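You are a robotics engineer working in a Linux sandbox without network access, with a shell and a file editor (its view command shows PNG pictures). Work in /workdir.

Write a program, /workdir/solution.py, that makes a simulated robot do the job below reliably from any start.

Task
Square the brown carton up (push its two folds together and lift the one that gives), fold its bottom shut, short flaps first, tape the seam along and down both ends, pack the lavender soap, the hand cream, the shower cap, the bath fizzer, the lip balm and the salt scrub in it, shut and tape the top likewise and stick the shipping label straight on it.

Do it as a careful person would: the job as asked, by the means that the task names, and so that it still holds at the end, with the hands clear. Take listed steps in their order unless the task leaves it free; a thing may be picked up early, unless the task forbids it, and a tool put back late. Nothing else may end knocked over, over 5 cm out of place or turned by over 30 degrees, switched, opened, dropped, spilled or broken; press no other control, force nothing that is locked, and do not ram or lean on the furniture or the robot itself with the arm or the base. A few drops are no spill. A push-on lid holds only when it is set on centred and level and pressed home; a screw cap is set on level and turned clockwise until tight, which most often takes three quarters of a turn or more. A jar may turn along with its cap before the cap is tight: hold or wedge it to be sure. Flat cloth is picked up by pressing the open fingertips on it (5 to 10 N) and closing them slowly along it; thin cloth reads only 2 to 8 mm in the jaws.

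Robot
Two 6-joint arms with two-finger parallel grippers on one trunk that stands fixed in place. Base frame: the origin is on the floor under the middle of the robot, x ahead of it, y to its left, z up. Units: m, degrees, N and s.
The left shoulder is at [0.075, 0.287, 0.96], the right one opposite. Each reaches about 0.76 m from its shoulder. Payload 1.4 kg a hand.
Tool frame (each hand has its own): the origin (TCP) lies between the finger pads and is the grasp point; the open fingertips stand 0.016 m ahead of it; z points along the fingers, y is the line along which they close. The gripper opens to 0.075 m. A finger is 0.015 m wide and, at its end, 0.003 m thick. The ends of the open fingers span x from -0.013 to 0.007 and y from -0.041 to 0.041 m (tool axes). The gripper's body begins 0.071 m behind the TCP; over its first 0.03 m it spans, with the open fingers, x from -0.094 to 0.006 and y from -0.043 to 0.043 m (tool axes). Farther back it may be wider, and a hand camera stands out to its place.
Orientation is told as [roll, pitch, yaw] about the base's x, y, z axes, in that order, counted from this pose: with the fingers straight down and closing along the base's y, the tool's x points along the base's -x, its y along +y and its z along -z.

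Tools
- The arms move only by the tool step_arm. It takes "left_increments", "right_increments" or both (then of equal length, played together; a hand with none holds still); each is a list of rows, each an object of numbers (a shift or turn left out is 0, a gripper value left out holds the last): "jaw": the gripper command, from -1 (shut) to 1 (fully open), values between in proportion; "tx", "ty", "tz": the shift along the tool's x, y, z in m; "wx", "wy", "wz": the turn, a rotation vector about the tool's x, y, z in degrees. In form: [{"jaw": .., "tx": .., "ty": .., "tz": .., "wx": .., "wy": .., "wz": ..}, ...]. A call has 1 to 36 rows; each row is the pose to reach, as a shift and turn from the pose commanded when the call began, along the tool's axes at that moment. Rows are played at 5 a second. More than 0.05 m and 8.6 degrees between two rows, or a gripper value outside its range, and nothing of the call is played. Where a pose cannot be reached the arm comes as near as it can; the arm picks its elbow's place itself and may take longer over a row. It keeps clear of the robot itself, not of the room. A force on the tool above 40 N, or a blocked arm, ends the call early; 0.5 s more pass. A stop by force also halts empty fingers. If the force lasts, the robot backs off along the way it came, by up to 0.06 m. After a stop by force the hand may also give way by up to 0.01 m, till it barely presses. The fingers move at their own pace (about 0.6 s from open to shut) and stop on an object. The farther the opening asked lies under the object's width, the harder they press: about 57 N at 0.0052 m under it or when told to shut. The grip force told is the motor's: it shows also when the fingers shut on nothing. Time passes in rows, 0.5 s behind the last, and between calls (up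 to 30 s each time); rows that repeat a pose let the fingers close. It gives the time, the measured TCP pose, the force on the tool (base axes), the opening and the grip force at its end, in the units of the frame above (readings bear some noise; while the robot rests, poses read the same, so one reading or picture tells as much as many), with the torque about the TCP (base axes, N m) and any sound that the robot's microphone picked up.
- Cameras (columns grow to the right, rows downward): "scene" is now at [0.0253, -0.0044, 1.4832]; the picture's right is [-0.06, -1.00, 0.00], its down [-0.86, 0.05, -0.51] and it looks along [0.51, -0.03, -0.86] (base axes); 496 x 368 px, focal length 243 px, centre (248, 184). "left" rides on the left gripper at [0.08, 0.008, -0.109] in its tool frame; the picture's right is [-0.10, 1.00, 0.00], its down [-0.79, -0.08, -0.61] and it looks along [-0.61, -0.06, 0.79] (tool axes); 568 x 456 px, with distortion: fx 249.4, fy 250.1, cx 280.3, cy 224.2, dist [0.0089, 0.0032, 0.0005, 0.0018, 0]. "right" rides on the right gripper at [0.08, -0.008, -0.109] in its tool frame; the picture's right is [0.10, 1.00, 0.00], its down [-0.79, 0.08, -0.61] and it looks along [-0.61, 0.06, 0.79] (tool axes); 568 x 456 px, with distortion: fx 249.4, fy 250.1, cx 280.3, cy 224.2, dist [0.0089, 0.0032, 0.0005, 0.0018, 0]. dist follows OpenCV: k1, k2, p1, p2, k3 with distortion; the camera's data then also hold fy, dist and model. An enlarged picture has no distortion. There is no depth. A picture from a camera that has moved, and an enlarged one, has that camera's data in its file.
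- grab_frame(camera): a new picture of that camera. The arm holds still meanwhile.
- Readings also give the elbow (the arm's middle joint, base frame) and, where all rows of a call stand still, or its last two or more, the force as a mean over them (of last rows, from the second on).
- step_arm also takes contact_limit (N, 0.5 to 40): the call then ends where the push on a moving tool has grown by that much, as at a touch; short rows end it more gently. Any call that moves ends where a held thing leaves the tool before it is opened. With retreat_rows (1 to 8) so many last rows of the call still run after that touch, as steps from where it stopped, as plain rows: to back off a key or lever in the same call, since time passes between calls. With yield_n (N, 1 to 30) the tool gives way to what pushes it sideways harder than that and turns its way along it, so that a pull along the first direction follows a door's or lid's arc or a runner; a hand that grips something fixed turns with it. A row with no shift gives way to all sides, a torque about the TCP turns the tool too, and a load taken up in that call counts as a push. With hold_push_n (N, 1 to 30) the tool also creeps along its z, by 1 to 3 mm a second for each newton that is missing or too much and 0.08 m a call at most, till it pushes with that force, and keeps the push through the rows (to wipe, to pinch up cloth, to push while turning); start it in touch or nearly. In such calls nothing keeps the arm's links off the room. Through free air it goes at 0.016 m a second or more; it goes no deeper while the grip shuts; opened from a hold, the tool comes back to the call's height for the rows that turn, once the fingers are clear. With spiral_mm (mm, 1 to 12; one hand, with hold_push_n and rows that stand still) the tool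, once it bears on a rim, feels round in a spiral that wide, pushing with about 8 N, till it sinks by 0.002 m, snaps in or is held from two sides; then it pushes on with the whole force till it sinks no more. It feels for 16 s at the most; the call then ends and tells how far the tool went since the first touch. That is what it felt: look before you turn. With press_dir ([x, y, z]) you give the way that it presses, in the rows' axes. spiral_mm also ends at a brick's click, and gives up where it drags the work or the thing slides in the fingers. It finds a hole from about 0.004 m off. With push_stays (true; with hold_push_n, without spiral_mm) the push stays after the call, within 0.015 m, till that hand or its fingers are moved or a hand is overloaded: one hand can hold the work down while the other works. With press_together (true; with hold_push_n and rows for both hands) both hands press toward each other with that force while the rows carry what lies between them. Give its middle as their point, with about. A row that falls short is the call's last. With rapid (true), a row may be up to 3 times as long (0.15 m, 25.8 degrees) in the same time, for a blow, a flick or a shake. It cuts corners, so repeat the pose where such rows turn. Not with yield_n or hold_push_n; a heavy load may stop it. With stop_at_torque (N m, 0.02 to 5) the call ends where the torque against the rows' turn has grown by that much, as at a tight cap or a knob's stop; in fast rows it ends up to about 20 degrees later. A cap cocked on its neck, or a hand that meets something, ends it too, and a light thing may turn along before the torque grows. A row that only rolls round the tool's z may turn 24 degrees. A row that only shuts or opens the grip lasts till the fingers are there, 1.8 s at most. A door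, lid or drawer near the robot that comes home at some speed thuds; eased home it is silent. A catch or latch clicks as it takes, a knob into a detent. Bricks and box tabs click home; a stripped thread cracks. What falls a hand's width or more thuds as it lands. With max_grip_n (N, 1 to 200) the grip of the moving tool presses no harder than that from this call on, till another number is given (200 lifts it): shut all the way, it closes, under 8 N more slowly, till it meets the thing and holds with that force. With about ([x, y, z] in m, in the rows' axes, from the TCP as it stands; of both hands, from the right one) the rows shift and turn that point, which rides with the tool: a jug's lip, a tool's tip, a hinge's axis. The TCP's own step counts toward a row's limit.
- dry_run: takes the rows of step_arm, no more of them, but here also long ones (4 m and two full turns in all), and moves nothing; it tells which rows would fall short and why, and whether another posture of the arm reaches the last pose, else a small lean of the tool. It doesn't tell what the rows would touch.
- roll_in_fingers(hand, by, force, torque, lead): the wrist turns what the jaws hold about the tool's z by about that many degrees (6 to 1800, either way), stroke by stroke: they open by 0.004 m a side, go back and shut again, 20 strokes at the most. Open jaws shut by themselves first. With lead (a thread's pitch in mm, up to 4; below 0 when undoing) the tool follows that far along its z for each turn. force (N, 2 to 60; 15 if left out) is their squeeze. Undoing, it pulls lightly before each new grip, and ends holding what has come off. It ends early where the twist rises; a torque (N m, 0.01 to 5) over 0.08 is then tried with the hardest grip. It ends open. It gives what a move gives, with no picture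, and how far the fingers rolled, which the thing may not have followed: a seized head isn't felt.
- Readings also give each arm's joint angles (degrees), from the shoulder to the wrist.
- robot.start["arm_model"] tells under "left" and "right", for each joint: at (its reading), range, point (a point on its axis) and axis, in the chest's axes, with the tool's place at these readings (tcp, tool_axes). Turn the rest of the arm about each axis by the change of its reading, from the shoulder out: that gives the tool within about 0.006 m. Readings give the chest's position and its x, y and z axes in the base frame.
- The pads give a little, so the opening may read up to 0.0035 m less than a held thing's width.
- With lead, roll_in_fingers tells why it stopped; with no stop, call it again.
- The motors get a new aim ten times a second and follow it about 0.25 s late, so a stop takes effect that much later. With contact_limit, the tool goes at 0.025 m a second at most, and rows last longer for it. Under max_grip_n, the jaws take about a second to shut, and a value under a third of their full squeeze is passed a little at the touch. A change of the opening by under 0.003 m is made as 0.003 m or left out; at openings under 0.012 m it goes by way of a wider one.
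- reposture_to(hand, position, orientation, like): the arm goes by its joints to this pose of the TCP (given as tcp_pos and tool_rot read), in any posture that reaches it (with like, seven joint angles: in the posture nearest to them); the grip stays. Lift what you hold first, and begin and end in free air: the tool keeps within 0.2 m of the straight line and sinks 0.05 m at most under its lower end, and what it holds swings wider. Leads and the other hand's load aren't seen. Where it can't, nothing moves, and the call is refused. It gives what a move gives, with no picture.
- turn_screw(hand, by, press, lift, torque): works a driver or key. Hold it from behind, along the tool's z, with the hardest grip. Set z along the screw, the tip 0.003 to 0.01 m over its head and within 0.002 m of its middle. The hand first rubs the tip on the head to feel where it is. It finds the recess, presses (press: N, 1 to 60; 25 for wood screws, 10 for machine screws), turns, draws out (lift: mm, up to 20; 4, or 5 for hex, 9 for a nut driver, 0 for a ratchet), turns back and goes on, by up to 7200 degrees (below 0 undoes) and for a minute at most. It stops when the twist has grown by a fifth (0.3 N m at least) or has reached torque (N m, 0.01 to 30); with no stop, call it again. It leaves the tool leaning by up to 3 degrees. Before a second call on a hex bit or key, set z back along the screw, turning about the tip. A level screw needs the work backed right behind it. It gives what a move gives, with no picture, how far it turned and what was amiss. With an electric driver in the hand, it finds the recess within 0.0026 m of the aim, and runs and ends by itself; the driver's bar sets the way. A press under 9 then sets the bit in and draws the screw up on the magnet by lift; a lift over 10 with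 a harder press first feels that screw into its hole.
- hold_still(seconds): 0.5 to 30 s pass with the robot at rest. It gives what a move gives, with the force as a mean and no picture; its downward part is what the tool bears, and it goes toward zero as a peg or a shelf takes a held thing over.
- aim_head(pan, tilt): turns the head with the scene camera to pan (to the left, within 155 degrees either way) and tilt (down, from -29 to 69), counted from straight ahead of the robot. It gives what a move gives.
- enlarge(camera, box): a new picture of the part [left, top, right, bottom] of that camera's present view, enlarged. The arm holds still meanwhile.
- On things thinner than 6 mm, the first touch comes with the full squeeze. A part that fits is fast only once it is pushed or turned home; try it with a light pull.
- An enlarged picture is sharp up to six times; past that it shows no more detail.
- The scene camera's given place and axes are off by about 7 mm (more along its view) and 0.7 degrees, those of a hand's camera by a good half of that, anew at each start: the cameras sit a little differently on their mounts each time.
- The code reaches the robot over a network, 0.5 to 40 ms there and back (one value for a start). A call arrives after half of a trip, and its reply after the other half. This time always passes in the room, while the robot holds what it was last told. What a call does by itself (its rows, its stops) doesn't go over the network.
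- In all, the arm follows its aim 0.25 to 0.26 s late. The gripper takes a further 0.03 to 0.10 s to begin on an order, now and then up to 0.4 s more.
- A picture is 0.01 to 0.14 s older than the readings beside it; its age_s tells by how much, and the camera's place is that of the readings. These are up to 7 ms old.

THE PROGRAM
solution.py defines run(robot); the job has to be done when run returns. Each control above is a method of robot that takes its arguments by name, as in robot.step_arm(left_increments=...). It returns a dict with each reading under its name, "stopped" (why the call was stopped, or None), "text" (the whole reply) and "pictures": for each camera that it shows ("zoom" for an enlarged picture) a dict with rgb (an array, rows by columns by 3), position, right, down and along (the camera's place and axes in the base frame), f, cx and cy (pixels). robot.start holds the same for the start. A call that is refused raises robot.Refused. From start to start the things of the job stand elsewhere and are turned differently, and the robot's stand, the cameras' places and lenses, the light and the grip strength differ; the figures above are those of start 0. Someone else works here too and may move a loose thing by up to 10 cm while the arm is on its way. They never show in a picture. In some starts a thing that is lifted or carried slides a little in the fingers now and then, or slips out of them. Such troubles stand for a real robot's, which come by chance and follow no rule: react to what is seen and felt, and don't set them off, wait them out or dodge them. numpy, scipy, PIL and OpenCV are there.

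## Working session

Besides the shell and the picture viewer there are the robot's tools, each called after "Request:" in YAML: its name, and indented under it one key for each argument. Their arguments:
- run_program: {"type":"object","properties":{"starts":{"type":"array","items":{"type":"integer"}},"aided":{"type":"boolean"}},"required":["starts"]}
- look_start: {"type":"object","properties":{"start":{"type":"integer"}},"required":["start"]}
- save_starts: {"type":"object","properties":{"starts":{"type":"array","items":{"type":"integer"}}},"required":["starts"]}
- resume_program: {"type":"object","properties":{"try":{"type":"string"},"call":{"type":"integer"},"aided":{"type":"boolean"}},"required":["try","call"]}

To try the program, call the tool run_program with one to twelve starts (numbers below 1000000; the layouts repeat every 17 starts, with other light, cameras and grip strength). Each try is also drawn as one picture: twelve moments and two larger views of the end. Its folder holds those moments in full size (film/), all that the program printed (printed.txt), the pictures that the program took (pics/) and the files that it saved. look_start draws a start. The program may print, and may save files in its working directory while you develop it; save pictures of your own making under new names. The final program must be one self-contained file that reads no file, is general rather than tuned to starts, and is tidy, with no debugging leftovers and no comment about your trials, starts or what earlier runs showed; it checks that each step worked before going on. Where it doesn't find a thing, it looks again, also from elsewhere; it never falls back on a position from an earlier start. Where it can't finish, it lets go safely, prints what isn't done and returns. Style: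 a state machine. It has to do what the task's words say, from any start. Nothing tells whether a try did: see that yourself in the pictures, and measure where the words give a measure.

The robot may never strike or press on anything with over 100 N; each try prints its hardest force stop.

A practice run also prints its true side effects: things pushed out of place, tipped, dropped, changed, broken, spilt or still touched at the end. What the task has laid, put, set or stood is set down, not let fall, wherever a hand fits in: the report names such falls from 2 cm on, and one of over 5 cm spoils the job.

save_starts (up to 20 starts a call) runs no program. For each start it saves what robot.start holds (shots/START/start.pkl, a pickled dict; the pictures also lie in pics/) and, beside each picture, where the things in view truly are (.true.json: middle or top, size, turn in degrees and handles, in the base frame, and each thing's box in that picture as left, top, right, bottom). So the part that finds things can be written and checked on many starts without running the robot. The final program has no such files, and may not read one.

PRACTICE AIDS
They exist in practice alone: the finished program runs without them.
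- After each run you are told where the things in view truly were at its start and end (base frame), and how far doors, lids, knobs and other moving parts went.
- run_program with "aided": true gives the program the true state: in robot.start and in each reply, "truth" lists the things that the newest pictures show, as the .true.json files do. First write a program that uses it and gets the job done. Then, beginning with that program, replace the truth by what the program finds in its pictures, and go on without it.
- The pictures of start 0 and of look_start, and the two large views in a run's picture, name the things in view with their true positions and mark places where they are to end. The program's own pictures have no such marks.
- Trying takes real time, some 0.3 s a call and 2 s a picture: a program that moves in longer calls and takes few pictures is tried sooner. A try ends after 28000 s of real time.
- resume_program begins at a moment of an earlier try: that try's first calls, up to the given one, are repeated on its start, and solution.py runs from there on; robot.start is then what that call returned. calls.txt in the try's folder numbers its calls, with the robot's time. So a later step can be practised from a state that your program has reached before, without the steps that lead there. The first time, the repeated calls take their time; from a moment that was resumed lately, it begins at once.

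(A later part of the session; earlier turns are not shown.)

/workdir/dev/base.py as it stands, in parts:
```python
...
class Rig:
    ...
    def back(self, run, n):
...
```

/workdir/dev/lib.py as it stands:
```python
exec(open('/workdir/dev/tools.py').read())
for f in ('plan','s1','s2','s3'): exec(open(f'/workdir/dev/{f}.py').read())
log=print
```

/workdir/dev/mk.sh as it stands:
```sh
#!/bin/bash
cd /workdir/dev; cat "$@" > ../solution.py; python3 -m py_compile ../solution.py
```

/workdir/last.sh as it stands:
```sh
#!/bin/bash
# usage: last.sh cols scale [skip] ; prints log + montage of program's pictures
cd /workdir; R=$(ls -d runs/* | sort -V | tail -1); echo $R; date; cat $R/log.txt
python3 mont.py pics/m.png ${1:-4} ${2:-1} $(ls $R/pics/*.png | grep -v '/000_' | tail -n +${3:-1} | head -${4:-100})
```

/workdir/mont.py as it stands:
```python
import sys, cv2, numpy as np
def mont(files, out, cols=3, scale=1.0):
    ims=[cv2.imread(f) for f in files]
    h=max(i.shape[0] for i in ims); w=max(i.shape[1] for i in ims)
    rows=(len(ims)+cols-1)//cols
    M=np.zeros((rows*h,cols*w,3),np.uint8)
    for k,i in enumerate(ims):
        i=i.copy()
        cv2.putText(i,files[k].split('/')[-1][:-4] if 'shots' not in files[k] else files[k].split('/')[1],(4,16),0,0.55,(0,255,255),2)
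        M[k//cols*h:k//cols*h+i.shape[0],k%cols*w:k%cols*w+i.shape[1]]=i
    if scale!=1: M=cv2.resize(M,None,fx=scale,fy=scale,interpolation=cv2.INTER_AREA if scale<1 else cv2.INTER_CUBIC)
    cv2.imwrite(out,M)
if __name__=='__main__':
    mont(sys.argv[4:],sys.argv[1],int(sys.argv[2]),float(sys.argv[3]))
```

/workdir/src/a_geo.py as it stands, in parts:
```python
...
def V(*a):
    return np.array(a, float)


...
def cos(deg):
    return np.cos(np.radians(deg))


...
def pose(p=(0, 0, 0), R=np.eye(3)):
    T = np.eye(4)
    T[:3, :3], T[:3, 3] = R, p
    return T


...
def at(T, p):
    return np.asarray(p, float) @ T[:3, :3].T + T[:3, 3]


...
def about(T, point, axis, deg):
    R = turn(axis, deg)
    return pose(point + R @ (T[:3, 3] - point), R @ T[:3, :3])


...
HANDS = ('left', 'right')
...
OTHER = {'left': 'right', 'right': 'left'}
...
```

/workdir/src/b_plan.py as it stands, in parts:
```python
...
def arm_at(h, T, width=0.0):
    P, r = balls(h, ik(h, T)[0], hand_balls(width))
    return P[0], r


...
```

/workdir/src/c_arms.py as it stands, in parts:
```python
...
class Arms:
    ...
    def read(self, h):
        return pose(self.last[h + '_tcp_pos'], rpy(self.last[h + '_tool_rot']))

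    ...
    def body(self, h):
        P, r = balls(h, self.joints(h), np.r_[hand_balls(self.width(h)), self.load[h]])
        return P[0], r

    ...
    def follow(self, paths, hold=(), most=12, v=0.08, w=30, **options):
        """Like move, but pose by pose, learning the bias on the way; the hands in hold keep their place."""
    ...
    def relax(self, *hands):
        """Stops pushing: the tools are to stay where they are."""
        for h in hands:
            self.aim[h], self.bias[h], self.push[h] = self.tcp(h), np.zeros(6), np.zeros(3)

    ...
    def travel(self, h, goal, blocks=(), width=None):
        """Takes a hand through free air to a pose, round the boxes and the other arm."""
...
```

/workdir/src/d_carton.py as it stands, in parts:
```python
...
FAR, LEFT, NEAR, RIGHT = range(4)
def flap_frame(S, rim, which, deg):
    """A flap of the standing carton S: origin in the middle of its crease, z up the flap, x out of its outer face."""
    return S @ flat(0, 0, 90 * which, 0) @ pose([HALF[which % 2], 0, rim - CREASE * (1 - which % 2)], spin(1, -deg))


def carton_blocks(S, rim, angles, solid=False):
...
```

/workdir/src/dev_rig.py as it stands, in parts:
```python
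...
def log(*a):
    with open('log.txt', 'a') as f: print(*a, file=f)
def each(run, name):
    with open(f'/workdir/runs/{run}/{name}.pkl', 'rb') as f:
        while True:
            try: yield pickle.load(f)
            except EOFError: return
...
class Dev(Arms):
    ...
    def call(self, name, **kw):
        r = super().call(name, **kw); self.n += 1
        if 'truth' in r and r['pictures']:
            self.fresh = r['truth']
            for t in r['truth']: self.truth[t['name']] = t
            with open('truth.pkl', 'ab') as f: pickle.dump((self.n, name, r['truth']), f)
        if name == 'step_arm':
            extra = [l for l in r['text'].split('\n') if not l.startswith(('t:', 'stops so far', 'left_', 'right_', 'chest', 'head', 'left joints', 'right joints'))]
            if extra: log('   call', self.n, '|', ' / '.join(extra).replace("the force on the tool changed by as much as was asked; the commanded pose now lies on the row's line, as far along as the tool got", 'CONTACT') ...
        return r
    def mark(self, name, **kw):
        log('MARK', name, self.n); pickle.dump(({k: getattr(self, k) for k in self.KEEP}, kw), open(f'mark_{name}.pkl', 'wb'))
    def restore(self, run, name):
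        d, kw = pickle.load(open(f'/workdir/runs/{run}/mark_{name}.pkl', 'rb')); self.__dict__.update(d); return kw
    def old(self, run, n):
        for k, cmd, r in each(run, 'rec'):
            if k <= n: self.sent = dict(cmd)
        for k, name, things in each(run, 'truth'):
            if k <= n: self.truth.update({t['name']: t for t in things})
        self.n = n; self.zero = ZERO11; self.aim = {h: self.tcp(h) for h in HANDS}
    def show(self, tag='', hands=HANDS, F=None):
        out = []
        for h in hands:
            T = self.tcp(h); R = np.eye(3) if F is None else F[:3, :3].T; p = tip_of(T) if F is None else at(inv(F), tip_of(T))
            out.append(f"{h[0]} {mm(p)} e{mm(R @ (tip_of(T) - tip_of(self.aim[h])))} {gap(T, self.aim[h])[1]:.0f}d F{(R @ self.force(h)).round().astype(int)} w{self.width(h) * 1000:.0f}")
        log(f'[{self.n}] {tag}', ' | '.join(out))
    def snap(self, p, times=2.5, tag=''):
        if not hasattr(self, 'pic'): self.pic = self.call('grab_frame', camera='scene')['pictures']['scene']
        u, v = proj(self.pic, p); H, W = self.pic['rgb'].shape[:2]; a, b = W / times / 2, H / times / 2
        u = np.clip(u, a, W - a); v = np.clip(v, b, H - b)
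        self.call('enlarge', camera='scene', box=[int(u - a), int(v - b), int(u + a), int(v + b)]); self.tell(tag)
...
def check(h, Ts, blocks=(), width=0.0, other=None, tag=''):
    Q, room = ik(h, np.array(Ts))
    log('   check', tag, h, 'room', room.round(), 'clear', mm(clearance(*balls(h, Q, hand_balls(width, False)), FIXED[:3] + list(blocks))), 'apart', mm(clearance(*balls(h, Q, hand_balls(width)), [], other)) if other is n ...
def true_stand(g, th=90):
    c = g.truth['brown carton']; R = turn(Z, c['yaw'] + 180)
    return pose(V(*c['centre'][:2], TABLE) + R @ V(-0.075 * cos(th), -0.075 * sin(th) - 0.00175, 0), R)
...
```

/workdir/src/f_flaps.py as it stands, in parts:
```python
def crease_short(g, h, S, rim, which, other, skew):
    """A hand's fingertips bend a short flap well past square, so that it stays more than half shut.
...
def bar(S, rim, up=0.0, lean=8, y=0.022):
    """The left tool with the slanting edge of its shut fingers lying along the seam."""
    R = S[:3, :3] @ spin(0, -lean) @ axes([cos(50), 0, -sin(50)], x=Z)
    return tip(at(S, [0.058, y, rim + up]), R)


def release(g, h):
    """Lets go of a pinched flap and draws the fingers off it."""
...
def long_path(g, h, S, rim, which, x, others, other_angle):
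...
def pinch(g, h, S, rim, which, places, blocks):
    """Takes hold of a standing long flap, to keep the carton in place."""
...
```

View /workdir/start0/pics/000_scene.png

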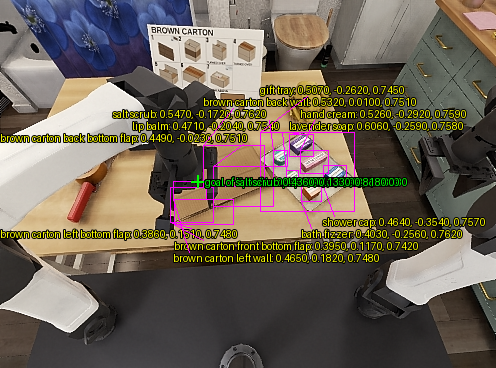

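View /workdir/pics/m.png

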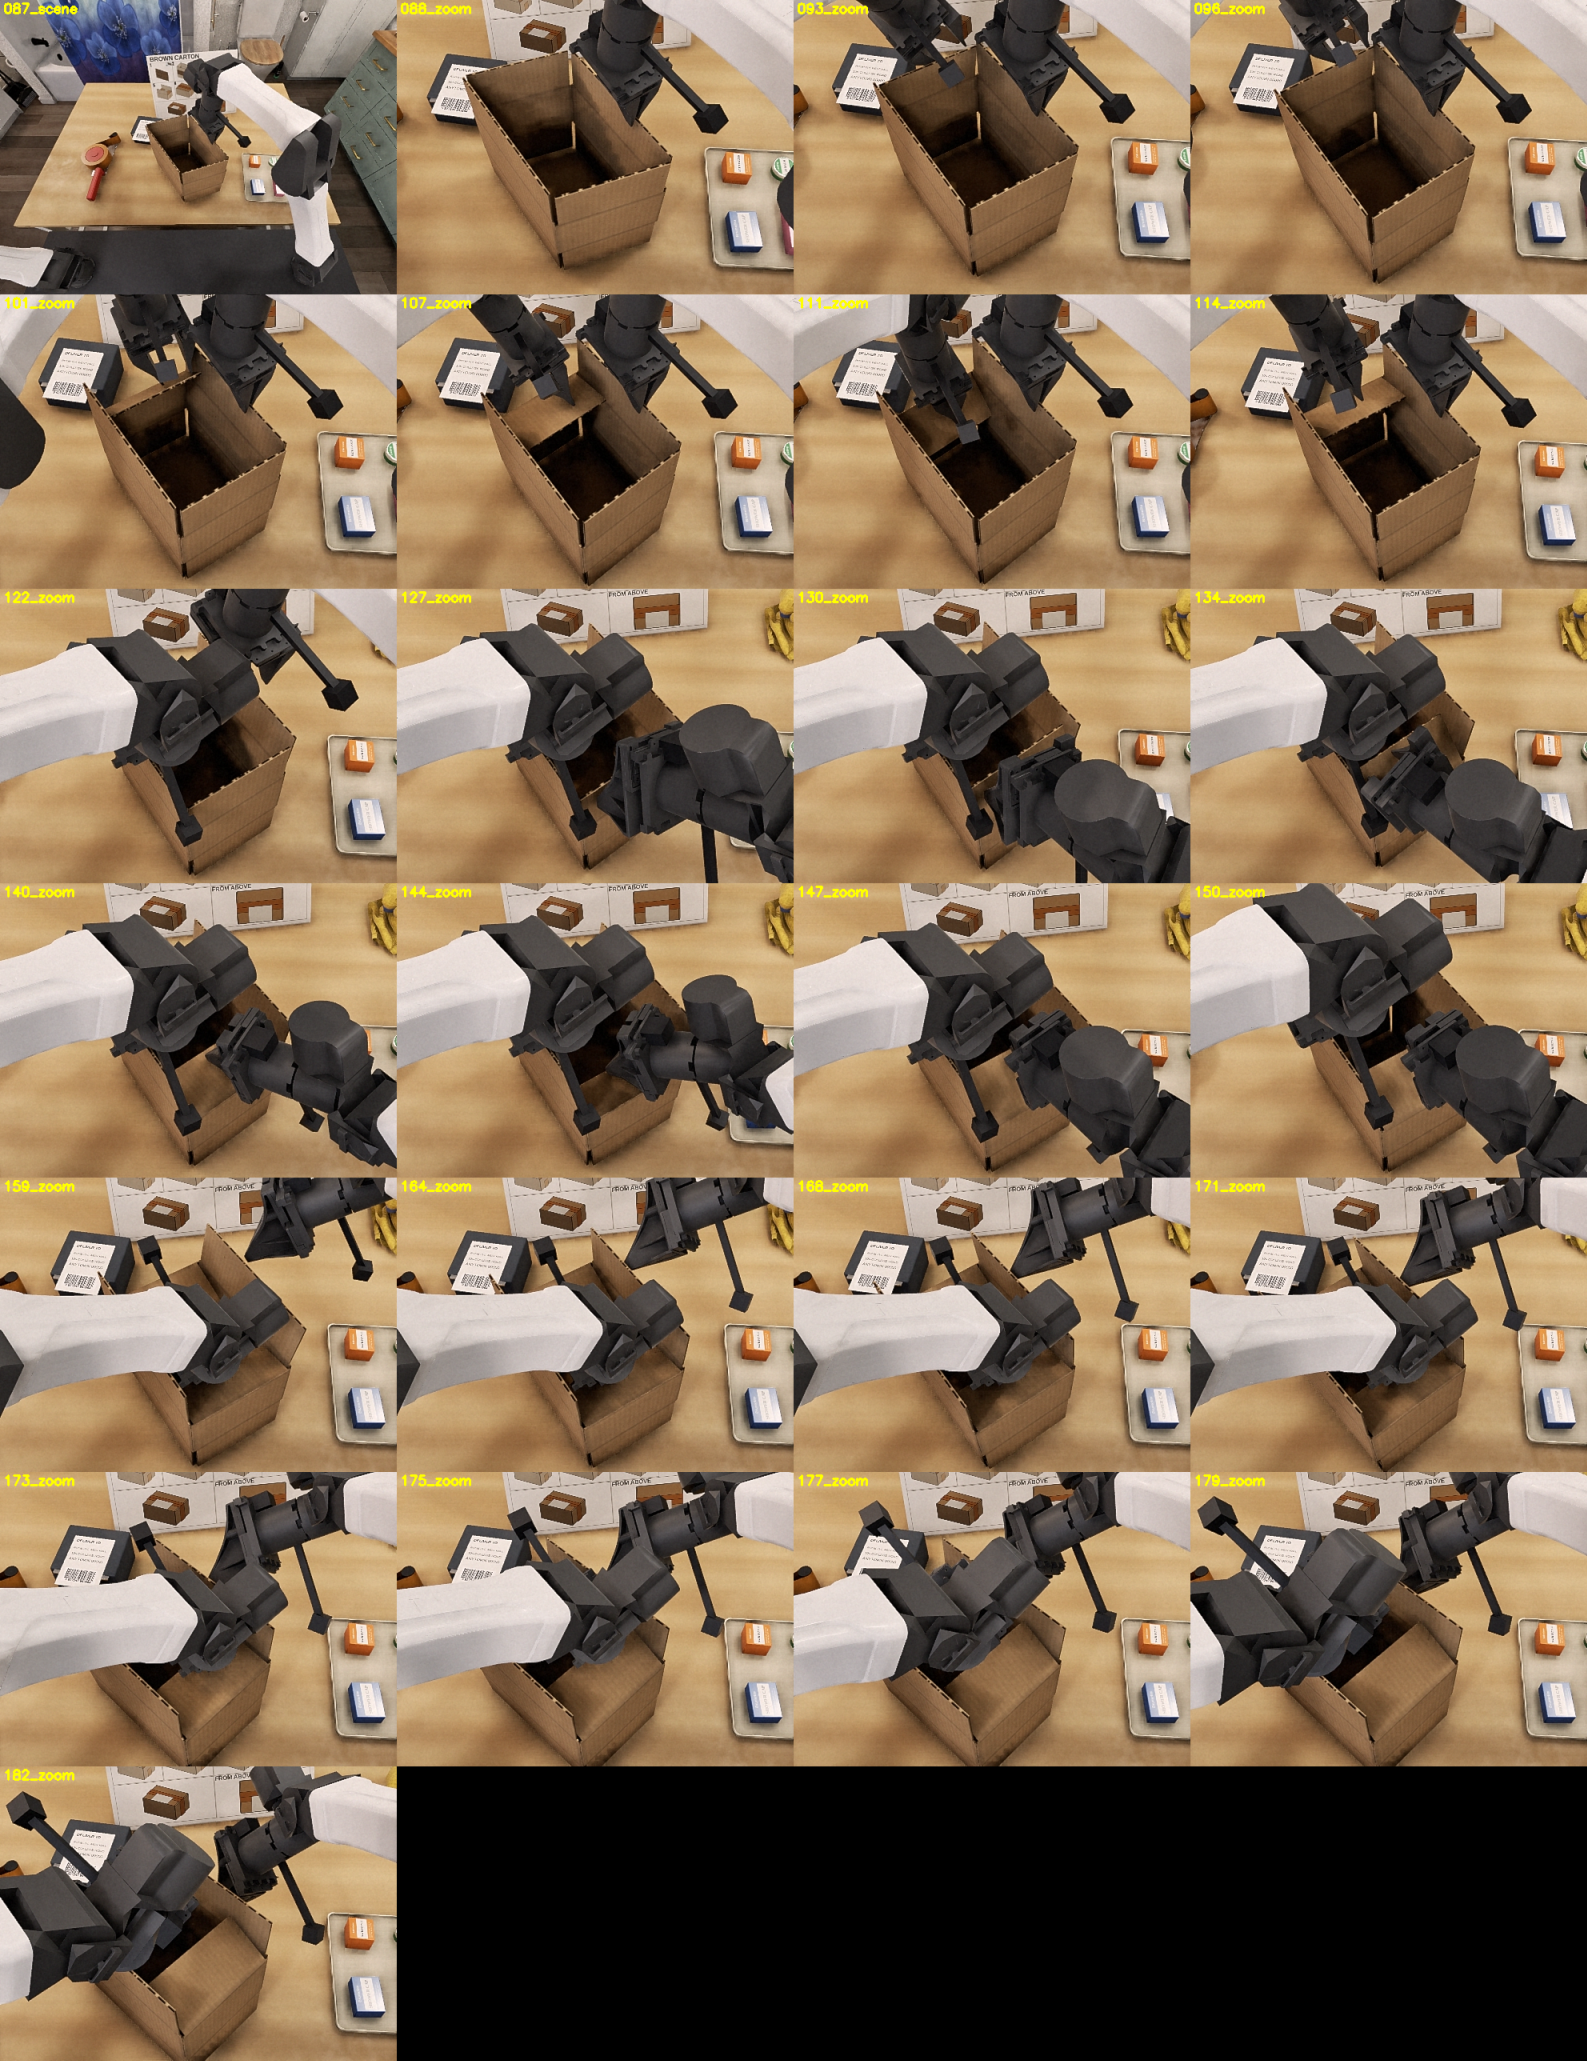

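```bash
cd /workdir/src; cat mk.sh lib.py; cat ../dev/k1.py; cat ../dev/s1.py ../dev/s2.py
```

```text
#!/bin/bash
cd /workdir/src; cat [a-z]_*.py dev_rig.py "$@" > /workdir/solution.py; python3 -c "import ast;ast.parse(open('/workdir/solution.py').read())"
import glob, json
for f in sorted(glob.glob('/workdir/src/[a-z]_*.py')) + ['/workdir/src/dev_rig.py']: exec(open(f).read())
exec(open('/workdir/dev/tools.py').read().split('\n', 1)[1])
log = print
exec(open('/workdir/dev/tools.py').read()); exec(open('/workdir/dev/fastik.py').read())
def grasp(xg,p,flip=0,under=0):
    return pose([xg-0.105,0.036,0], turn(X,180*under)@turn(Z,180*flip)@turn(Y,-(90-p))@R0)
def gunpose(C,u,w,al):
    a=np.radians(al); gx=-V(np.sin(a),0,np.cos(a)); gy=V(-np.cos(a),0,np.sin(a))
    return C@pose([u,0,w],np.column_stack([gx,gy,np.cross(gx,gy)]))
if __name__=='__main__':
  path=[(-0.125,-0.055,0),(-0.125,0.012,0),(0,0.012,20),(0.125,0.012,55),(0.125,-0.055,55),(0.135,-0.06,35)]
  P=np.array([gunpose(np.eye(4),*s) for s in path])
  keys=[(yaw,xc,yc) for yaw in range(-180,180,10) for xc in (0.3,0.36,0.42,0.48) for yc in (0.0,0.07,0.14,0.21)]
  Cs=np.array([[pose([xc,yc,top],turn(Z,yaw)) for top in (0.916,0.845)] for yaw,xc,yc in keys])
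  A=Cs[:,:,None]@P[None,None]
  for hand in HANDS:
   for flip in (0,1):
    for under in (0,1):
     res=[]
     for p in (15,35,45,60,75,90,105,120,145):
      for xg in (-0.08,-0.11,-0.15):
        q,room=ikv(hand,A@grasp(xg,p,flip,under)); r=room.min((1,2)); i=r.argmax()
        res.append((round(r[i],1),p,xg,keys[i],room[i].round().tolist()))
     res.sort(reverse=True); print(hand,'flip',flip,'under',under)
     for r in res[:4]: print('   ',r)

def tip(p, R, side=0.0):
    """Tool pose whose fingertip (or the one at tool y = side) is at p."""
    return pose(np.asarray(p, float) - R @ V(0, side, 0.016), R)
def tip_of(T, side=0.0): return at(T, [0, side, 0.016])
def carton_frame(g):
    t = g.truth['brown carton']; c = t['centre']
    return pose([c[0], c[1], TABLE], turn(Z, t['yaw'] + 90))
def touch(g, h, d, dist, limit=4):
    r = g.go(**{h: shifted(g.cmd[h], np.asarray(d) * dist)}, v=0.02, contact_limit=limit)
    return bool(r['stopped'])
def park(g):
    g.call('aim_head', pan=0, tilt=55)
    g.swing(PARK['left'], PARK['right'])
def drag(g, C, D):
    spots = {'left': V(0, 0.08, 0.008), 'right': V(0, -0.13, 0.012)}
    def hands(F, up): return [tip(at(F, spots[h]) + Z * up, F[:3, :3] @ turn(X, -30 * SIDE[h]) @ turn(Y, -10) @ R0) for h in HANDS]
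    g.swing(*hands(C, 0.12), jaws={h: -1 for h in HANDS})
    g.go(*hands(C, 0.012))
    drop = {}
    for h, T in zip(HANDS, hands(C, 0)):
        touch(g, h, -Z, 0.025, 3); drop[h] = g.tcp(h)[:3, 3] - T[:3, 3]
    g.show('pressed')
    pull = [unit(b[:3, 3] - a[:3, 3] + 1e-9) for a, b in zip(hands(C, 0), hands(D, 0))]
    way = [[loaded(h, shifted(T, drop[h]), 3 * d - 6 * Z) for h, T, d in zip(HANDS, hands(blend(C, D, s), 0), pull)] for s in np.linspace(0, 1, 5)]
    both(g, way, v=0.06, w=15, rest=1); g.show('dragged')
    g.go(*[shifted(T, drop[h]) for h, T in zip(HANDS, hands(D, 0.004))], v=0.03)
    g.go(*hands(D, 0.08))
def lean(C, deg): return axes(turn(C[:3, 0], deg) @ -Z, x=-C[:3, 0])
def corner(th):
    t = np.radians(th)
    return V(0, -0.11 - 0.15 * np.cos(t), 0.0035 + 0.15 * np.sin(t))
def square(g, C, shift, F0=30):
    ex, ey = C[:3, 0], C[:3, 1]
    def L(y, z): return tip(at(C, [0, y, z]), lean(C, -35))
    def Rt(y, z, deg=5): return tip(at(C, [0, y, z]), lean(C, deg))
    def where(h): return at(inv(C), tip_of(g.tcp(h)))
    g.go(L(0.128, 0.07), Rt(-0.28, 0.07), jaws={'left': -1, 'right': -1})
    g.go(L(0.128, 0.012), Rt(-0.28, 0.012), v=0.1)
    z0 = {}
    for h in HANDS:
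        touch(g, h, -Z, 0.025); z0[h] = where(h)[2]
    log('table', z0)
    zl, zr = z0['left'] + 0.0015, z0['right'] + 0.004
    cl, cr = zl, zr
    g.go(L(0.125, cl + 0.006), Rt(-0.277, cr + 0.006), v=0.05)
    for k in range(3):
        g.go(L(0.125 - 0.004 * k, cl), Rt(-0.277 + 0.004 * k, cr), v=0.05)
        cl += 0.7 * (zl - where('left')[2]); cr += 0.7 * (zr - where('right')[2])
    g.go(L(0.108, cl), Rt(-0.26, cr), v=0.03, rest=1); log('in', where('left'), where('right'), g.force('left'), g.force('right'))
    def stage(th, F, part=0, up=0, back=0):
        y = shift * part; t = np.radians(th)
        under = np.interp(th, [10, 50, 105, 135], [0.005, 0.012, 0.012, 0.026])
        p = corner(th) + turn(X, min(-12, 90 - th)) @ V(0, -np.interp(th, [0, 60], [0.002, 0.006]), -under)
        A = tip(at(C, [0, 0.11 + y + up * 0.4 + back, cl + up]), lean(C, -35 - 25 * part)); B = Rt(p[1] + y, p[2] + cr - 0.004)
        return loaded('left', A, -ey * F - Z * F * 0.05), loaded('right', B, ey * F - Z * np.interp(th, [5, 90, 135], [0, 3, 4]))
    for seq in (((2, F0),), ((5, F0), (9, F0 * 0.9), (15, 20)), ((25, 14), (40, 10), (55, 7), (70, 6, 0, 0.002), (85, 5, 0, 0.012)), ((92, 5, 0.5, 0.015), (100, 4, 1, 0.015)), ((110, 4, 1, 0.015, 0.003), (118, 3, 1, 0.015, 0.006)), ((126, 2, 1, 0.015, 0.015), (136, 1, 1, 0.015, 0.03))):
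        both(g, [stage(*s) for s in seq], v=0.06, rest=1); log(seq[-1], where('left'), where('right'), g.force('left'), g.force('right'))
        snap(g, at(C, [0, -0.03, 0.06]))
    g.go(None, [stage(t, 0, 1)[1] for t in (122, 110, 97, 85, 70)], v=0.08)
    g.go(shifted(g.cmd['left'], ey * 0.02 + Z * 0.08), shifted(g.cmd['right'], -ey * 0.04)); snap(g, at(C, [0, -0.03, 0.06]))
def fork(C, th, W=0.045, deg=22):
    t, l = np.radians(max(th, 90 - deg)), np.radians(deg)
    dy = W * np.cos(l) - 0.0035 / np.sin(t) + (W * np.sin(l) - 0.0035) / np.tan(t)
    return tip(at(C, corner(th) + V(0, dy, 0.0035)), lean(C, deg), W / 2)
def overbend(g, C, th0):
    ey = C[:3, 1]; A = tip(at(C, [0, 0.115, 0.008]), lean(C, -40))
    F = fork(C, th0)
    g.go(shifted(A, ey * 0.02 + Z * 0.02), shifted(F, Z * 0.03 - ey * 0.015), jaws={'right': 0.045 / 0.0375 - 1})
    g.go([shifted(A, ey * 0.01), A], [shifted(F, Z * 0.003 - ey * 0.012), F], v=0.06); snap(g, at(C, [0, -0.03, 0.06]))
    def stage(th, H, N): return loaded('right', fork(C, th), ey * H - Z * N)
    g.go(None, [stage(t, 4, np.interp(t, [70, 100], [1, 7])) for t in np.linspace(th0 + 8, 104, 5)], v=0.08, rest=1); g.show('104'); snap(g, at(C, [0, -0.03, 0.06]))
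    g.go([shifted(A, ey * 0.05 + Z * 0.03), shifted(A, ey * 0.12 + Z * 0.13)], v=0.12)
    g.go(None, [stage(t, 0, 7) for t in (112, 120, 128, 135)], v=0.06, rest=1); g.show('135'); snap(g, at(C, [0, -0.03, 0.06]))
    g.go(None, [stage(t, 0, n) for t, n in ((125, 3), (112, 3), (100, 2), (90, 0), (80, -6), (72, -12))], v=0.06); g.show('80')
    g.go(None, shifted(g.cmd['right'], Z * 0.04 - ey * 0.06)); snap(g, at(C, [0, -0.03, 0.06]))
def true_base(g):
    M = true_middle(g); th = np.radians(180 - g.truth['brown carton back wall']['now'])
    p = at(M, [0, 0.075 * np.cos(th), 0]); p[2] = TABLE
    return pose(p, M[:3, :3]), np.degrees(th)
def true_frame(g):
    i = g.truth['brown carton inside']; C = pose([*i['top'][:2], TABLE], turn(Z, i['yaw'] + 90))
    return shifted(C, C[:3, 0] * 0.0445)
def true_middle(g):
    seen = {t['name'][13:]: t for t in g.fresh if t['name'].startswith('brown carton')}
    w = seen['back wall']; ex = -np.array(w['axis']); ex *= np.sign(ex[0]); th = np.radians(180 - w['now'])
    R = axes(Z, x=ex)
    return pose(np.array(w['centre']) + R @ V(0, 0.075 * np.cos(th), -0.075 * np.sin(th) - 0.00175), R)
def clasp(M, phase, off=0.0, force=0.0, slope=33):
    """Both tools with their open fingertips on the end walls of a carton whose middle is the frame M."""
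    out = []
    for h in HANDS:
        s = SIDE[h]
        R = M[:3, :3] @ turn(Y, phase) @ axes([0, -s * np.cos(np.radians(slope)), -np.sin(np.radians(slope))], x=Z)
        T = tip(at(M, [0, s * (0.1155 + off), 0]), R)
        out.append(loaded(h, T, -s * force * M[:3, 1]) if force else T)
    return out
def both(g, way, **kw): return g.go([w[0] for w in way], [w[1] for w in way], **kw)
def quarter(g, A, B, sense=1, F=8):
    p0, p1 = (-55, 35)[::sense]
    g.swing(*clasp(shifted(A, Z * 0.08), p0, 0.05), jaws={h: 0.6 for h in HANDS})
    both(g, [clasp(A, p0, 0.035), clasp(A, p0, 0.012)], v=0.1)
    off = -0.004
    for k in range(5):
        both(g, [clasp(A, p0, off, F)], v=0.03, rest=2)
        got = (g.force('left') - g.force('right')) @ A[:3, 1] / 2; log('off', off, got, np.linalg.norm(tip_of(g.tcp('left')) - tip_of(g.tcp('right'))))
        if got > F - 1.5: break
        off -= np.clip((F - got) * 0.0005, 0.002, 0.005)
    g.show('clasp'); snap(g, A[:3, 3])
    way = []
    for s in np.linspace(0, 1, 10):
        M = blend(A, B, s); M[2, 3] = TABLE + 0.17
        way.append(clasp(M, p0 + (p1 - p0) * s, off, F))
    both(g, way, v=0.1, w=30, rest=1); g.show('turned'); snap(g, B[:3, 3])
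    both(g, [clasp(B, p1, off, F)], v=0.04, rest=1); g.show('down'); snap(g, B[:3, 3])
    both(g, [clasp(B, p1, off), clasp(B, p1, 0.04)], v=0.05); snap(g, B[:3, 3])

def tube(M): return [block(M, (-0.128, -0.13, -0.08), (0.128, 0.13, 0.08))]
def stand_up(g, M, th, S):
    """M: middle of the lying tube; S: frame on the table under the standing carton, x along the seam."""
    t = np.radians(th); h = 'right'
    W = M @ pose([0, -0.075 * np.cos(t), 0.075 * np.sin(t) + 0.00175])
    def G(depth, slope=0, up=0): return pose([-0.1255, -0.02, up], turn(Y, slope)) @ tip([depth, 0, 0], turn(Z, 10) @ axes(X, x=-Y))
    travel(g, 'left', PARK['left'], tube(M))
    travel(g, h, W @ G(-0.03, 42, 0.008), tube(M), jaw=0.5)
    check(h, [W @ G(0.022, 42, 0.008)], width=0.056)
    g.go(None, W @ G(0.022, 42, 0.008), v=0.08, rest=1); g.show('in', [h]); snap(g, M[:3, 3])
    for w, up in ((0.04, 0.014), (0.025, 0.025), (0, 0.045)):
        g.go(None, W @ G(0.022, 42, up), v=0.03, jaws={h: w / 0.0375 - 1}, rest=2); g.show('grip', [h]); snap(g, M[:3, 3])
    E = S @ pose([0, -0.075 * np.sin(t) - 0.00175, 0.1255], np.column_stack([-Z, X, -Y]))
    A = W @ G(0.022, 42) @ inv(G(0.022)); way = []
    for s in np.linspace(0, 1, 7):
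        U = blend(A, E, s)
        low = at(U, [[x, y, z] for x in (-0.126, 0.126) for y in (-0.11, 0.14) for z in (0, -0.155)])[:, 2].min()
        way.append(shifted(U, Z * (TABLE + 0.03 - low)) @ G(0.022))
    check(h, way)
    g.go(None, way[:3], v=0.1, w=35); snap(g, M[:3, 3])
    g.go(None, way[3:], v=0.12, w=35); snap(g, S[:3, 3] + Z * 0.12)
    g.go(None, E @ G(0.022), v=0.04, rest=1); g.show('down', [h]); snap(g, S[:3, 3] + Z * 0.12)
    g.grip(h, 0.03)
    g.go(None, E @ G(-0.02), v=0.08)
    travel(g, h, PARK[h], [block(S, (-0.13, -0.085, 0), (0.13, 0.085, 0.252))]); snap(g, S[:3, 3] + Z * 0.12)
```

```bash
cd /workdir/src
cat > x1.py <<'E'
def ease(g, S, rim, out=(8, 16, 24, 32, 40)):
    start = {h: g.aim[h] for h in HANDS}
    def bent(h, deg):
        F = flap_frame(S, rim, LEFT if h == 'left' else RIGHT, 0)
        return about(start[h], F[:3, 3], F[:3, 1], deg)
    for h in HANDS: check(h, [bent(h, a) for a in (0,) + out], other=g.body(OTHER[h]))
    for seq in (out[:1], out[1:2], out[2:], out[-2::-1], (0, -6)):
        g.follow({h: [bent(h, a) for a in seq] for h in HANDS}); g.show(seq[-1], F=S); log(g.last['left_wrist_torque'], g.last['right_wrist_torque']); g.snap(at(S, Z * rim))
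    g.follow({h: [bent(h, 0)] for h in HANDS})
def trial(g):
    g.old('030_start11',66); g.snap(V(.4,0,.92)); S=true_stand(g,73.7); rim=0.176; C=at(S,Z*rim)
    S=S@pose([-0.075*cos(73.7),-0.003,0]); g.relax('right'); g.push['right']=-3*Z
    crease_short(g,'left',S,rim,FAR,0,15); g.snap(C); S=true_stand(g,90)
    pinch(g,'left',S,rim,LEFT,(0.07,0.08),carton_blocks(S,rim,(65,0,0,0),True)); g.mark('pinched',S=S)
    ease(g,S,rim)
    release(g,'right'); g.snap(C); S=true_stand(g,90)
    crease_short(g,'right',S,rim,NEAR,62,0); g.snap(C); 
    release(g,'left'); g.snap(C); S=true_stand(g,90); g.mark('two',S=S)
    blocks=carton_blocks(S,rim,(65,0,65,0),True)
    g.travel('right',long_path(g,'right',S,rim,RIGHT,0.02,[arm_at('left',bar(S,rim))],0)[0],blocks,width=0)
    g.travel('left',bar(S,rim,0.05,10,0.015),blocks,width=0)
    g.follow({'left':[bar(S,rim,0.03,8,0.018),bar(S,rim,0.01),bar(S,rim,-0.012),bar(S,rim,-0.012)]},v=0.05); g.show('bar',F=S); g.snap(C); S=true_stand(g,90)
    out=[bar(S,rim,0.01,10),bar(S,rim,0.04,15,0.025),bar(S,rim,0.08,25,0.04),bar(S,rim,0.12,35,0.06)]
    P=long_path(g,'right',S,rim,RIGHT,0.02,[g.body('left')]*8+[arm_at('left',T) for T in out],0)
    for a,b in ((0,4),(4,6),(6,8)):
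        g.follow({'right':P[a:b]},hold=['left']); g.show(b,F=S); g.snap(C)
    for k in range(4):
        g.follow({'left':out[k],'right':P[8+k]}); g.show('out',F=S); g.snap(C)
    g.push['right']=-Z*15; g.follow({'right':[P[-1]]*2}); g.show('L1',F=S); g.snap(C); g.mark('L1',S=S)
E
./mk.sh x1.py
```

```text
(no output)
```

Request:
resume_program:
  try: "030_start11"
  call: 66
  aided: true

```text
start 11: the program ran to its end; ended at 121 s after 43 calls; force stops 0; side effects: pc carton back bottom is still touched; pc carton front bottom is still touched; picture: runs/044_start11/film.png
truly, at the start (base frame, m): lavender soap middle [0.336, -0.424, 0.758], turned -1.0 degrees; brown carton inside top [0.382, 0.14, 0.818], turned -79.0 degrees; hand cream middle [0.356, -0.34, 0.759], turned -7.0 degrees; shower cap middle [0.342, -0.254, 0.757], turned -1.0 degrees; bath fizzer middle [0.457, -0.262, 0.762], turned -7.0 degrees; lip balm middle [0.459, -0.347, 0.754], turned -4.0 degrees; salt scrub middle [0.441, -0.428, 0.762], turned -4.0 degrees; shipping label middle [0.589, 0.221, 0.815], turned -99.0 degrees; brown carton front bottom flap middle [0.339, 0.132, 0.742], turned to 0.0 degrees (shut 90.0, open 0.0); brown carton back bottom flap middle [0.367, -0.015, 0.751], turned to 0.0 degrees (shut 90.0, open 0.0); brown carton left bottom flap middle [0.336, 0.167, 0.748], turned to 0.0 degrees (shut 90.0, open 0.0); brown carton right bottom flap middle [0.377, -0.049, 0.744], turned to -0.0 degrees (shut 90.0, open 0.0); gift tray middle [0.391, -0.342, 0.745], turned -4.0 degrees; brown carton back wall middle [0.454, 0.001, 0.751], turned to 178.0 degrees (shut 90.0, open 0.0); brown carton left wall middle [0.419, 0.183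, 0.748], turned to 2.0 degrees (shut 90.0, open 0.0); brown carton right wall middle [0.461, -0.034, 0.744], turned to 2.0 degrees (shut 90.0, open 0.0)
truly, at the end (base frame, m): brown carton middle [0.345, 0.09, 0.866], turned -147.0 degrees; brown carton inside top [0.386, 0.025, 0.911], turned -147.0 degrees; hand cream middle [0.356, -0.34, 0.759], turned -7.0 degrees; shower cap middle [0.342, -0.254, 0.757], turned -1.0 degrees; bath fizzer middle [0.457, -0.262, 0.762], turned -7.0 degrees; lip balm middle [0.459, -0.347, 0.754], turned -4.0 degrees; shipping label middle [0.589, 0.221, 0.815], turned -99.0 degrees; brown carton back bottom flap middle [0.426, -0.04, 0.955], turned to 1.3 degrees (shut 90.0, open 0.0); brown carton front bottom flap middle [0.346, 0.088, 0.955], turned to 3.4 degrees (shut 90.0, open 0.0); brown carton left bottom flap middle [0.45, 0.066, 0.928], turned to 67.2 degrees (shut 90.0, open 0.0); brown carton right bottom flap middle [0.291, -0.036, 0.951], turned to -0.0 degrees (shut 90.0, open 0.0); brown carton back wall middle [0.426, -0.041, 0.866], turned to 90.8 degrees (shut 90.0, open 0.0); brown carton left wall middle [0.48, 0.085, 0.866], turned to 89.2 degrees (shut 90.0, open 0.0); brown carton right wall middle [0.291, -0.036, 0.866], turned to 89.2 degrees (shut 90.0, open 0.0); brown carton left top flap middle [0.479, 0.084, 0.782], turned to 0.7 degrees (shut 90.0, open 0.0); brown carton back top flap middle [0.426, -0.04, 0.778], turned to 1.2 degrees (shut 90.0, open 0.0)
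truly, parts that move: brown carton front bottom flap turns from 90 (shut) to 0 (open) degrees: 0 at the start, -39 to 3.4 on the way, 3.4 at the end; brown carton back bottom flap turns from 90 (shut) to 0 (open) degrees: 0 at the start, -37.5 to 1.8 on the way, 1.3 at the end; brown carton left bottom flap turns from 90 (shut) to 0 (open) degrees: 0 at the start, 0 to 130.8 on the way, 67.2 at the end; brown carton right bottom flap turns from 90 (shut) to 0 (open) degrees: -0 at the start, -0 to -0 on the way, -0 at the end; brown carton back wall turns from 90 (shut) to 0 (open) degrees: 178 at the start, 87.5 to 178 on the way, 90.8 at the end; brown carton left wall turns from 90 (shut) to 0 (open) degrees: 2 at the start, 2 to 92.5 on the way, 89.2 at the end; brown carton right wall turns from 90 (shut) to 0 (open) degrees: 2 at the start, 2 to 92.5 on the way, 89.2 at the end; brown carton back top flap turns from 90 (shut) to 0 (open) degrees: -0 at the start, -0.1 to 2 on the way, 1.2 at the end
```

```bash
cd /workdir; ./last.sh 5 0.6 8 | tail -n +14
```

```text
[87] 131 l [ 63   5 139] e[-3  5  1] 1d F[ 1  2 -4] w0 | r [-34 -63 232] e[0 2 0] 1d F[-4 -2 -3] w3
       [342  90 866]y-144t90 bB=-0 bT=1 bw=93 fB=0 fT=1 lB=131 lT=1 lw=87 rB=-0
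       [348  87 866]y-146t90 bB=1 bT=2 bw=93 fB=0 lB=68 lT=1 lw=87 rB=-0 rw=87
   choose left 15 room 7 clear 18 apart 16
MARK pinched 94
   check  left room [16. 28. 38. 49. 53. 43.] clear [138 144 146 147 146 143] apart [ 17  50  84 119 146 165]
   check  right room [ 8.  8.  7.  6.  3. -1.] clear [123 123 122 119 114 108] apart [ 17  52  89 109 129 151]
[95] 8 l [ 79  90 224] e[0 4 0] 1d F[-3  2 -6] w3 | r [-39 -79 233] e[ 4 -2  1] 1d F[ 5 -1  0] w3
[0.06, 0.28, 0.0] [0.11, -0.05, -0.04]
       [348  88 866]y-145t89 bB=-8 bT=1 bw=92 fB=-6 lB=67 lT=1 lw=88 rB=-0 rw=88
[97] 16 l [ 79  96 223] e[0 4 1] 1d F[ 0  2 -5] w3 | r [-40 -87 232] e[ 2 -3  0] 1d F[-2  1 -3] w3
[0.3, 0.22, 0.18] [-0.02, -0.21, -0.24]
       [348  87 866]y-145t89 bB=-16 bT=1 bw=93 fB=-14 fT=-0 lB=67 lw=87 rB=-0 rw=87
[101] 40 l [ 79 110 214] e[1 0 3] 0d F[ 1  0 -5] w3 | r [ -43 -111  219] e[-1 -5 -4] 2d F[ 5 -1  3] w3
[0.21, 0.4, 0.28] [-0.47, -0.21, -0.48]
       [351  85 867]y-146t90 bB=-38 bT=1 bw=94 fB=-39 fT=-2 lB=67 lw=86 rB=-0 rw=86
[106] 8 l [ 79  89 224] e[ 0  3 -1] 1d F[ 1 -8 -2] w3 | r [-41 -79 232] e[ 2 -2 -1] 1d F[-2  5 -1] w3
[0.03, 0.14, 0.19] [-0.02, -0.41, -0.69]
       [348  89 867]y-147t90 bB=-8 bT=1 bw=92 fB=-6 fT=1 lB=67 lw=88 rB=-0 rw=88
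   call 109 | stopped in row 2 (left hand): the arm was blocked (arm near the other arm); the commanded pose is now the measured one
TROUBLE stopped in row 2 (left hand): the arm was blocked (arm near the other arm); the commanded pose is now the measured one
[109]  l [410 135 964] e[0 0 0] 0d F[-2  0 -4] w3 | r [393 -54 973] e[0 0 0] 0d F[-2 -1 -1] w3
```

```bash
cd /workdir/src; python3 - <<'E'
s=open('dev_rig.py').read()
s=s.replace("        r = super().call(name, **kw); self.n += 1\n","        with open('states.pkl', 'ab') as f: pickle.dump({k: getattr(self, k) for k in self.KEEP}, f)\n        r = super().call(name, **kw); self.n += 1\n")
s=s.replace("    def old(self","    def back(self, run, n): self.__dict__.update(next(d for d in each(run, 'states') if d['n'] == n))\n    def old(self")
open('dev_rig.py','w').write(s)
s=open('x1.py').read()
s=s.replace("out[-2::-1], (0, -6))","out[-2::-1])").replace("    g.follow({h: [bent(h, 0)] for h in HANDS})\n","    g.follow({h: [bent(h, 2)] for h in HANDS})\n")
a=s.index("    g.old("); b=s.index("    ease(g,S,rim)")
s=s[:a]+"    S=g.restore('044_start11','pinched')['S']; rim=0.176; C=at(S,Z*rim)\n"+s[b:]
open('x1.py','w').write(s)
E
./mk.sh x1.py
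```

```text
(no output)
```

Request:
resume_program:
  try: "044_start11"
  call: 94
  aided: true

```text
start 11: the program ran to its end; ended at 172 s after 72 calls; force stops 0; side effects: none; picture: runs/045_start11/film.png
truly, at the start (base frame, m): lavender soap middle [0.336, -0.424, 0.758], turned -1.0 degrees; brown carton inside top [0.382, 0.14, 0.818], turned -79.0 degrees; hand cream middle [0.356, -0.34, 0.759], turned -7.0 degrees; shower cap middle [0.342, -0.254, 0.757], turned -1.0 degrees; bath fizzer middle [0.457, -0.262, 0.762], turned -7.0 degrees; lip balm middle [0.459, -0.347, 0.754], turned -4.0 degrees; salt scrub middle [0.441, -0.428, 0.762], turned -4.0 degrees; shipping label middle [0.589, 0.221, 0.815], turned -99.0 degrees; brown carton front bottom flap middle [0.339, 0.132, 0.742], turned to 0.0 degrees (shut 90.0, open 0.0); brown carton back bottom flap middle [0.367, -0.015, 0.751], turned to 0.0 degrees (shut 90.0, open 0.0); brown carton left bottom flap middle [0.336, 0.167, 0.748], turned to 0.0 degrees (shut 90.0, open 0.0); brown carton right bottom flap middle [0.377, -0.049, 0.744], turned to -0.0 degrees (shut 90.0, open 0.0); gift tray middle [0.391, -0.342, 0.745], turned -4.0 degrees; brown carton back wall middle [0.454, 0.001, 0.751], turned to 178.0 degrees (shut 90.0, open 0.0); brown carton left wall middle [0.419, 0.183, 0.748], turned to 2.0 degrees (shut 90.0, open 0.0); brown carton right wall middle [0.461, -0.034, 0.744], turned to 2.0 degrees (shut 90.0, open 0.0)
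truly, at the end (base frame, m): brown carton middle [0.295, 0.117, 0.866], turned -132.0 degrees; lavender soap middle [0.336, -0.424, 0.758], turned -1.0 degrees; hand cream middle [0.356, -0.34, 0.759], turned -7.0 degrees; shower cap middle [0.342, -0.254, 0.757], turned -1.0 degrees; bath fizzer middle [0.457, -0.262, 0.762], turned -7.0 degrees; lip balm middle [0.459, -0.347, 0.754], turned -4.0 degrees; shipping label middle [0.589, 0.221, 0.815], turned -99.0 degrees; brown carton back wall middle [0.403, 0.007, 0.866], turned to 93.8 degrees (shut 90.0, open 0.0); brown carton back bottom flap middle [0.404, 0.006, 0.955], turned to -2.6 degrees (shut 90.0, open 0.0); brown carton back top flap middle [0.403, 0.007, 0.778], turned to 0.2 degrees (shut 90.0, open 0.0); brown carton right bottom flap middle [0.299, 0.003, 0.929], turned to 65.0 degrees (shut 90.0, open 0.0); brown carton front bottom flap middle [0.29, 0.12, 0.955], turned to -8.7 degrees (shut 90.0, open 0.0); brown carton right wall middle [0.274, -0.022, 0.866], turned to 86.2 degrees (shut 90.0, open 0.0); brown carton right top flap middle [0.274, -0.022, 0.782], turned to -0.0 degrees (shut 90.0, open 0.0); brown carton front top flap middle [0.296, 0.116, 0.778], turned to 2.0 degrees (shut 90.0, open 0.0); label feeder middle [0.615, 0.217, 0.777], turned -99.0 degrees
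truly, parts that move: brown carton front bottom flap turns from 90 (shut) to 0 (open) degrees: 0 at the start, -39.5 to 0.2 on the way, -8.7 at the end; brown carton back bottom flap turns from 90 (shut) to 0 (open) degrees: 0 at the start, -37.4 to 5.6 on the way, -2.6 at the end; brown carton left bottom flap turns from 90 (shut) to 0 (open) degrees: 0 at the start, 0 to 130.8 on the way, 67.2 at the end; brown carton right bottom flap turns from 90 (shut) to 0 (open) degrees: -0 at the start, -0 to 128 on the way, 65 at the end; brown carton back wall turns from 90 (shut) to 0 (open) degrees: 178 at the start, 83.3 to 178 on the way, 93.8 at the end; brown carton left wall turns from 90 (shut) to 0 (open) degrees: 2 at the start, 2 to 96.7 on the way, 86.2 at the end; brown carton right wall turns from 90 (shut) to 0 (open) degrees: 2 at the start, 2 to 96.7 on the way, 86.2 at the end; brown carton back top flap turns from 90 (shut) to 0 (open) degrees: -0 at the start, -0.1 to 2 on the way, 0.2 at the end
```

```bash
cd /workdir; ./last.sh 5 0.6 5 | tail -n +14
```

```text
[107] 8 l [ 78  89 223] e[ 0  4 -1] 1d F[ 0 -8 -2] w3 | r [-40 -79 232] e[ 2 -2 -1] 1d F[1 6 2] w3
[-0.16, 0.43, 0.24] [0.11, -0.6, -0.61]
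       [349  88 866]y-146t90 bB=-7 bT=1 bw=93 fB=-6 fT=2 lB=67 lw=87 rB=-0 rw=87
   choose right 3 room 16 clear 134 apart 49
       [359  72 868]y-148t90 bB=-11 bw=95 fB=-5 fT=1 lB=67 lT=1 lw=85 rB=-0 rw=85
   trace right 2.1 39/36 41/29 43/23 44/20 45/18 55/19 56/18 57/17 57/15 56/18 55/15 41/14 27/14 30/14
   check  right room [39. 41. 43. 44. 46. 54. 57. 59.] clear [63 66 68 69 69 98 98 95] apart [61 54 47 40 33 37 32 23]
[115] -3 l [ 80  86 224] e[  2 -15  -1] 4d F[-3  3 -3] w3 | r [-120   35  220] e[-3 -1 -3] 1d F[2 0 0] w40
       [361  71 866]y-146t90 bB=-11 bw=93 fB=-5 lB=67 lT=1 lw=87 rB=4 rT=-0 rw=87
[118] 13 l [ 80 101 226] e[ 3 -1  0] 1d F[-6  3 -5] w3 | r [-108   37  219] e[-5  1 -4] 2d F[5 2 0] w40
       [355  85 867]y-145t90 bB=-11 bw=91 fB=-2 lB=67 lT=1 lw=89 rB=13 rT=-0 rw=89
[122] 45 l [ 82 103 225] e[5 1 0] 1d F[-8  1 -4] w3 | r [-77  39 215] e[-2  3  4] 1d F[ 9  3 -7] w40
       [355  88 867]y-145t90 bB=-12 bw=84 fB=-2 fT=2 lB=67 lw=96 rB=39 rT=-0 rw=96
[127] 90 l [ 76  99 225] e[-1 -3  0] 1d F[-3  4 -2] w3 | r [-50   8 174] e[ 6 -1  0] 1d F[ 3 -2 -1] w0
       [351  81 866]y-146t90 bB=-12 bT=1 bw=88 fB=-3 lB=67 lw=92 rB=93 rT=-0 rw=92
[131] 131 l [ 73 103 224] e[-4  1 -1] 2d F[-1  0 -1] w3 | r [-70  -3 136] e[-4 -3 -1] 1d F[-4 -1 -2] w0
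       [345  86 866]y-147t90 bB=-12 bT=0 bw=93 fB=-2 lB=67 lw=87 rB=128 rT=-0 rw=87
       [341  89 867]y-149t90 bB=-12 bT=0 bw=93 fB=-1 lB=67 lw=87 rB=65 rT=-0 rw=87
   choose left 4 room 16 clear 141 apart 74
       [341  89 866]y-149t90 bB=-12 bT=0 bw=93 fB=-9 lB=67 lw=87 rB=65 rT=-0 rw=87
MARK two 137
   trace right 0.5 18/48 18/40 18/40 19/40 21/40 23/39 24/37 26/34 28/21 29/18 30/14 30/10
[143] bar l [ 61  21 168] e[ 3 -1  4] 1d F[ 0 -3 -3] w0 | r [  21 -100  231] e[1 0 1] 1d F[1 1 0] w0
       [341  89 866]y-149t90 bB=-12 bw=93 fB=-9 fT=1 lB=104 lT=1 lw=87 rB=107 rw=87
   trace right 0.3 17/43 19/36 20/40 22/40 24/40 26/39 27/36 29/32 30/22 30/19 31/15 31/11
[148] 4 l [ 58  28 163] e[ 0  6 -1] 2d F[ 0  0 -5] w0 | r [ 21 -69 235] e[ 1 -4 -1] 1d F[-3  5 -1] w0
       [338  94 866]y-149t88 bB=-2 bT=0 bw=93 fB=-9 fT=3 lB=111 lT=1 lw=87 rB=110
[151] 6 l [ 57  25 162] e[-1  3 -2] 1d F[ 0 -4 -5] w0 | r [ 21 -48 228] e[ 1 -1 -1] 1d F[-4  5 -1] w0
       [331 102 866]y-146t86 bB=4 bT=0 bw=93 fB=-9 fT=3 lB=114 lT=1 lw=87 rB=112
[154] 8 l [ 57  19 162] e[-1 -3 -2] 1d F[ 0 -2 -4] w0 | r [ 20 -35 218] e[0 0 0] 0d F[-3  3 -1] w0
       [315 109 866]y-138t89 bB=5 bT=0 bw=93 fB=-9 lB=109 lT=1 lw=87 rB=111 rw=87
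[156] out l [ 56  17 181] e[-2 -5 -5] 2d F[-1  1  0] w0 | r [ 18 -28 209] e[-2  3  0] 1d F[-3  3 -1] w0
       [299 113 866]y-133t90 bB=0 bT=0 bw=93 fB=-9 lB=88 lT=1 lw=87 rB=93 rw=87
[158] out l [ 55  20 212] e[-3 -5 -4] 2d F[0 0 1] w0 | r [ 18 -24 205] e[-2  3  4] 1d F[1 0 0] w0
       [296 116 866]y-132t90 bB=-2 bT=0 bw=93 fB=-9 lB=67 lT=1 lw=87 rB=68 rw=87
[160] out l [ 57  39 257] e[-1 -1  1] 0d F[1 2 0] w0 | r [ 19 -23 196] e[-1  2  4] 1d F[ 0  0 -1] w0
       [295 116 866]y-132t90 bB=-2 bT=0 bw=94 fB=-9 lB=67 lT=1 lw=86 rB=65 rw=86
[162] out l [ 58  60 296] e[0 0 0] 0d F[ 1  3 -1] w0 | r [ 18 -21 183] e[-2  2  0] 1d F[-1  1  0] w0
       [295 117 866]y-132t90 bB=-3 bT=0 bw=94 fB=-9 lB=67 lT=1 lw=86 rB=65 rw=86
[165] L1 l [ 58  60 296] e[0 0 0] 0d F[ 1  2 -1] w0 | r [  9 -40 134] e[-11 -17 -49] 8d F[ 0  0 -1] w0
       [295 117 866]y-132t90 bB=-3 bT=0 bw=94 fB=-9 lB=67 lw=86 rB=65 rT=-0 rw=86
MARK L1 166
```

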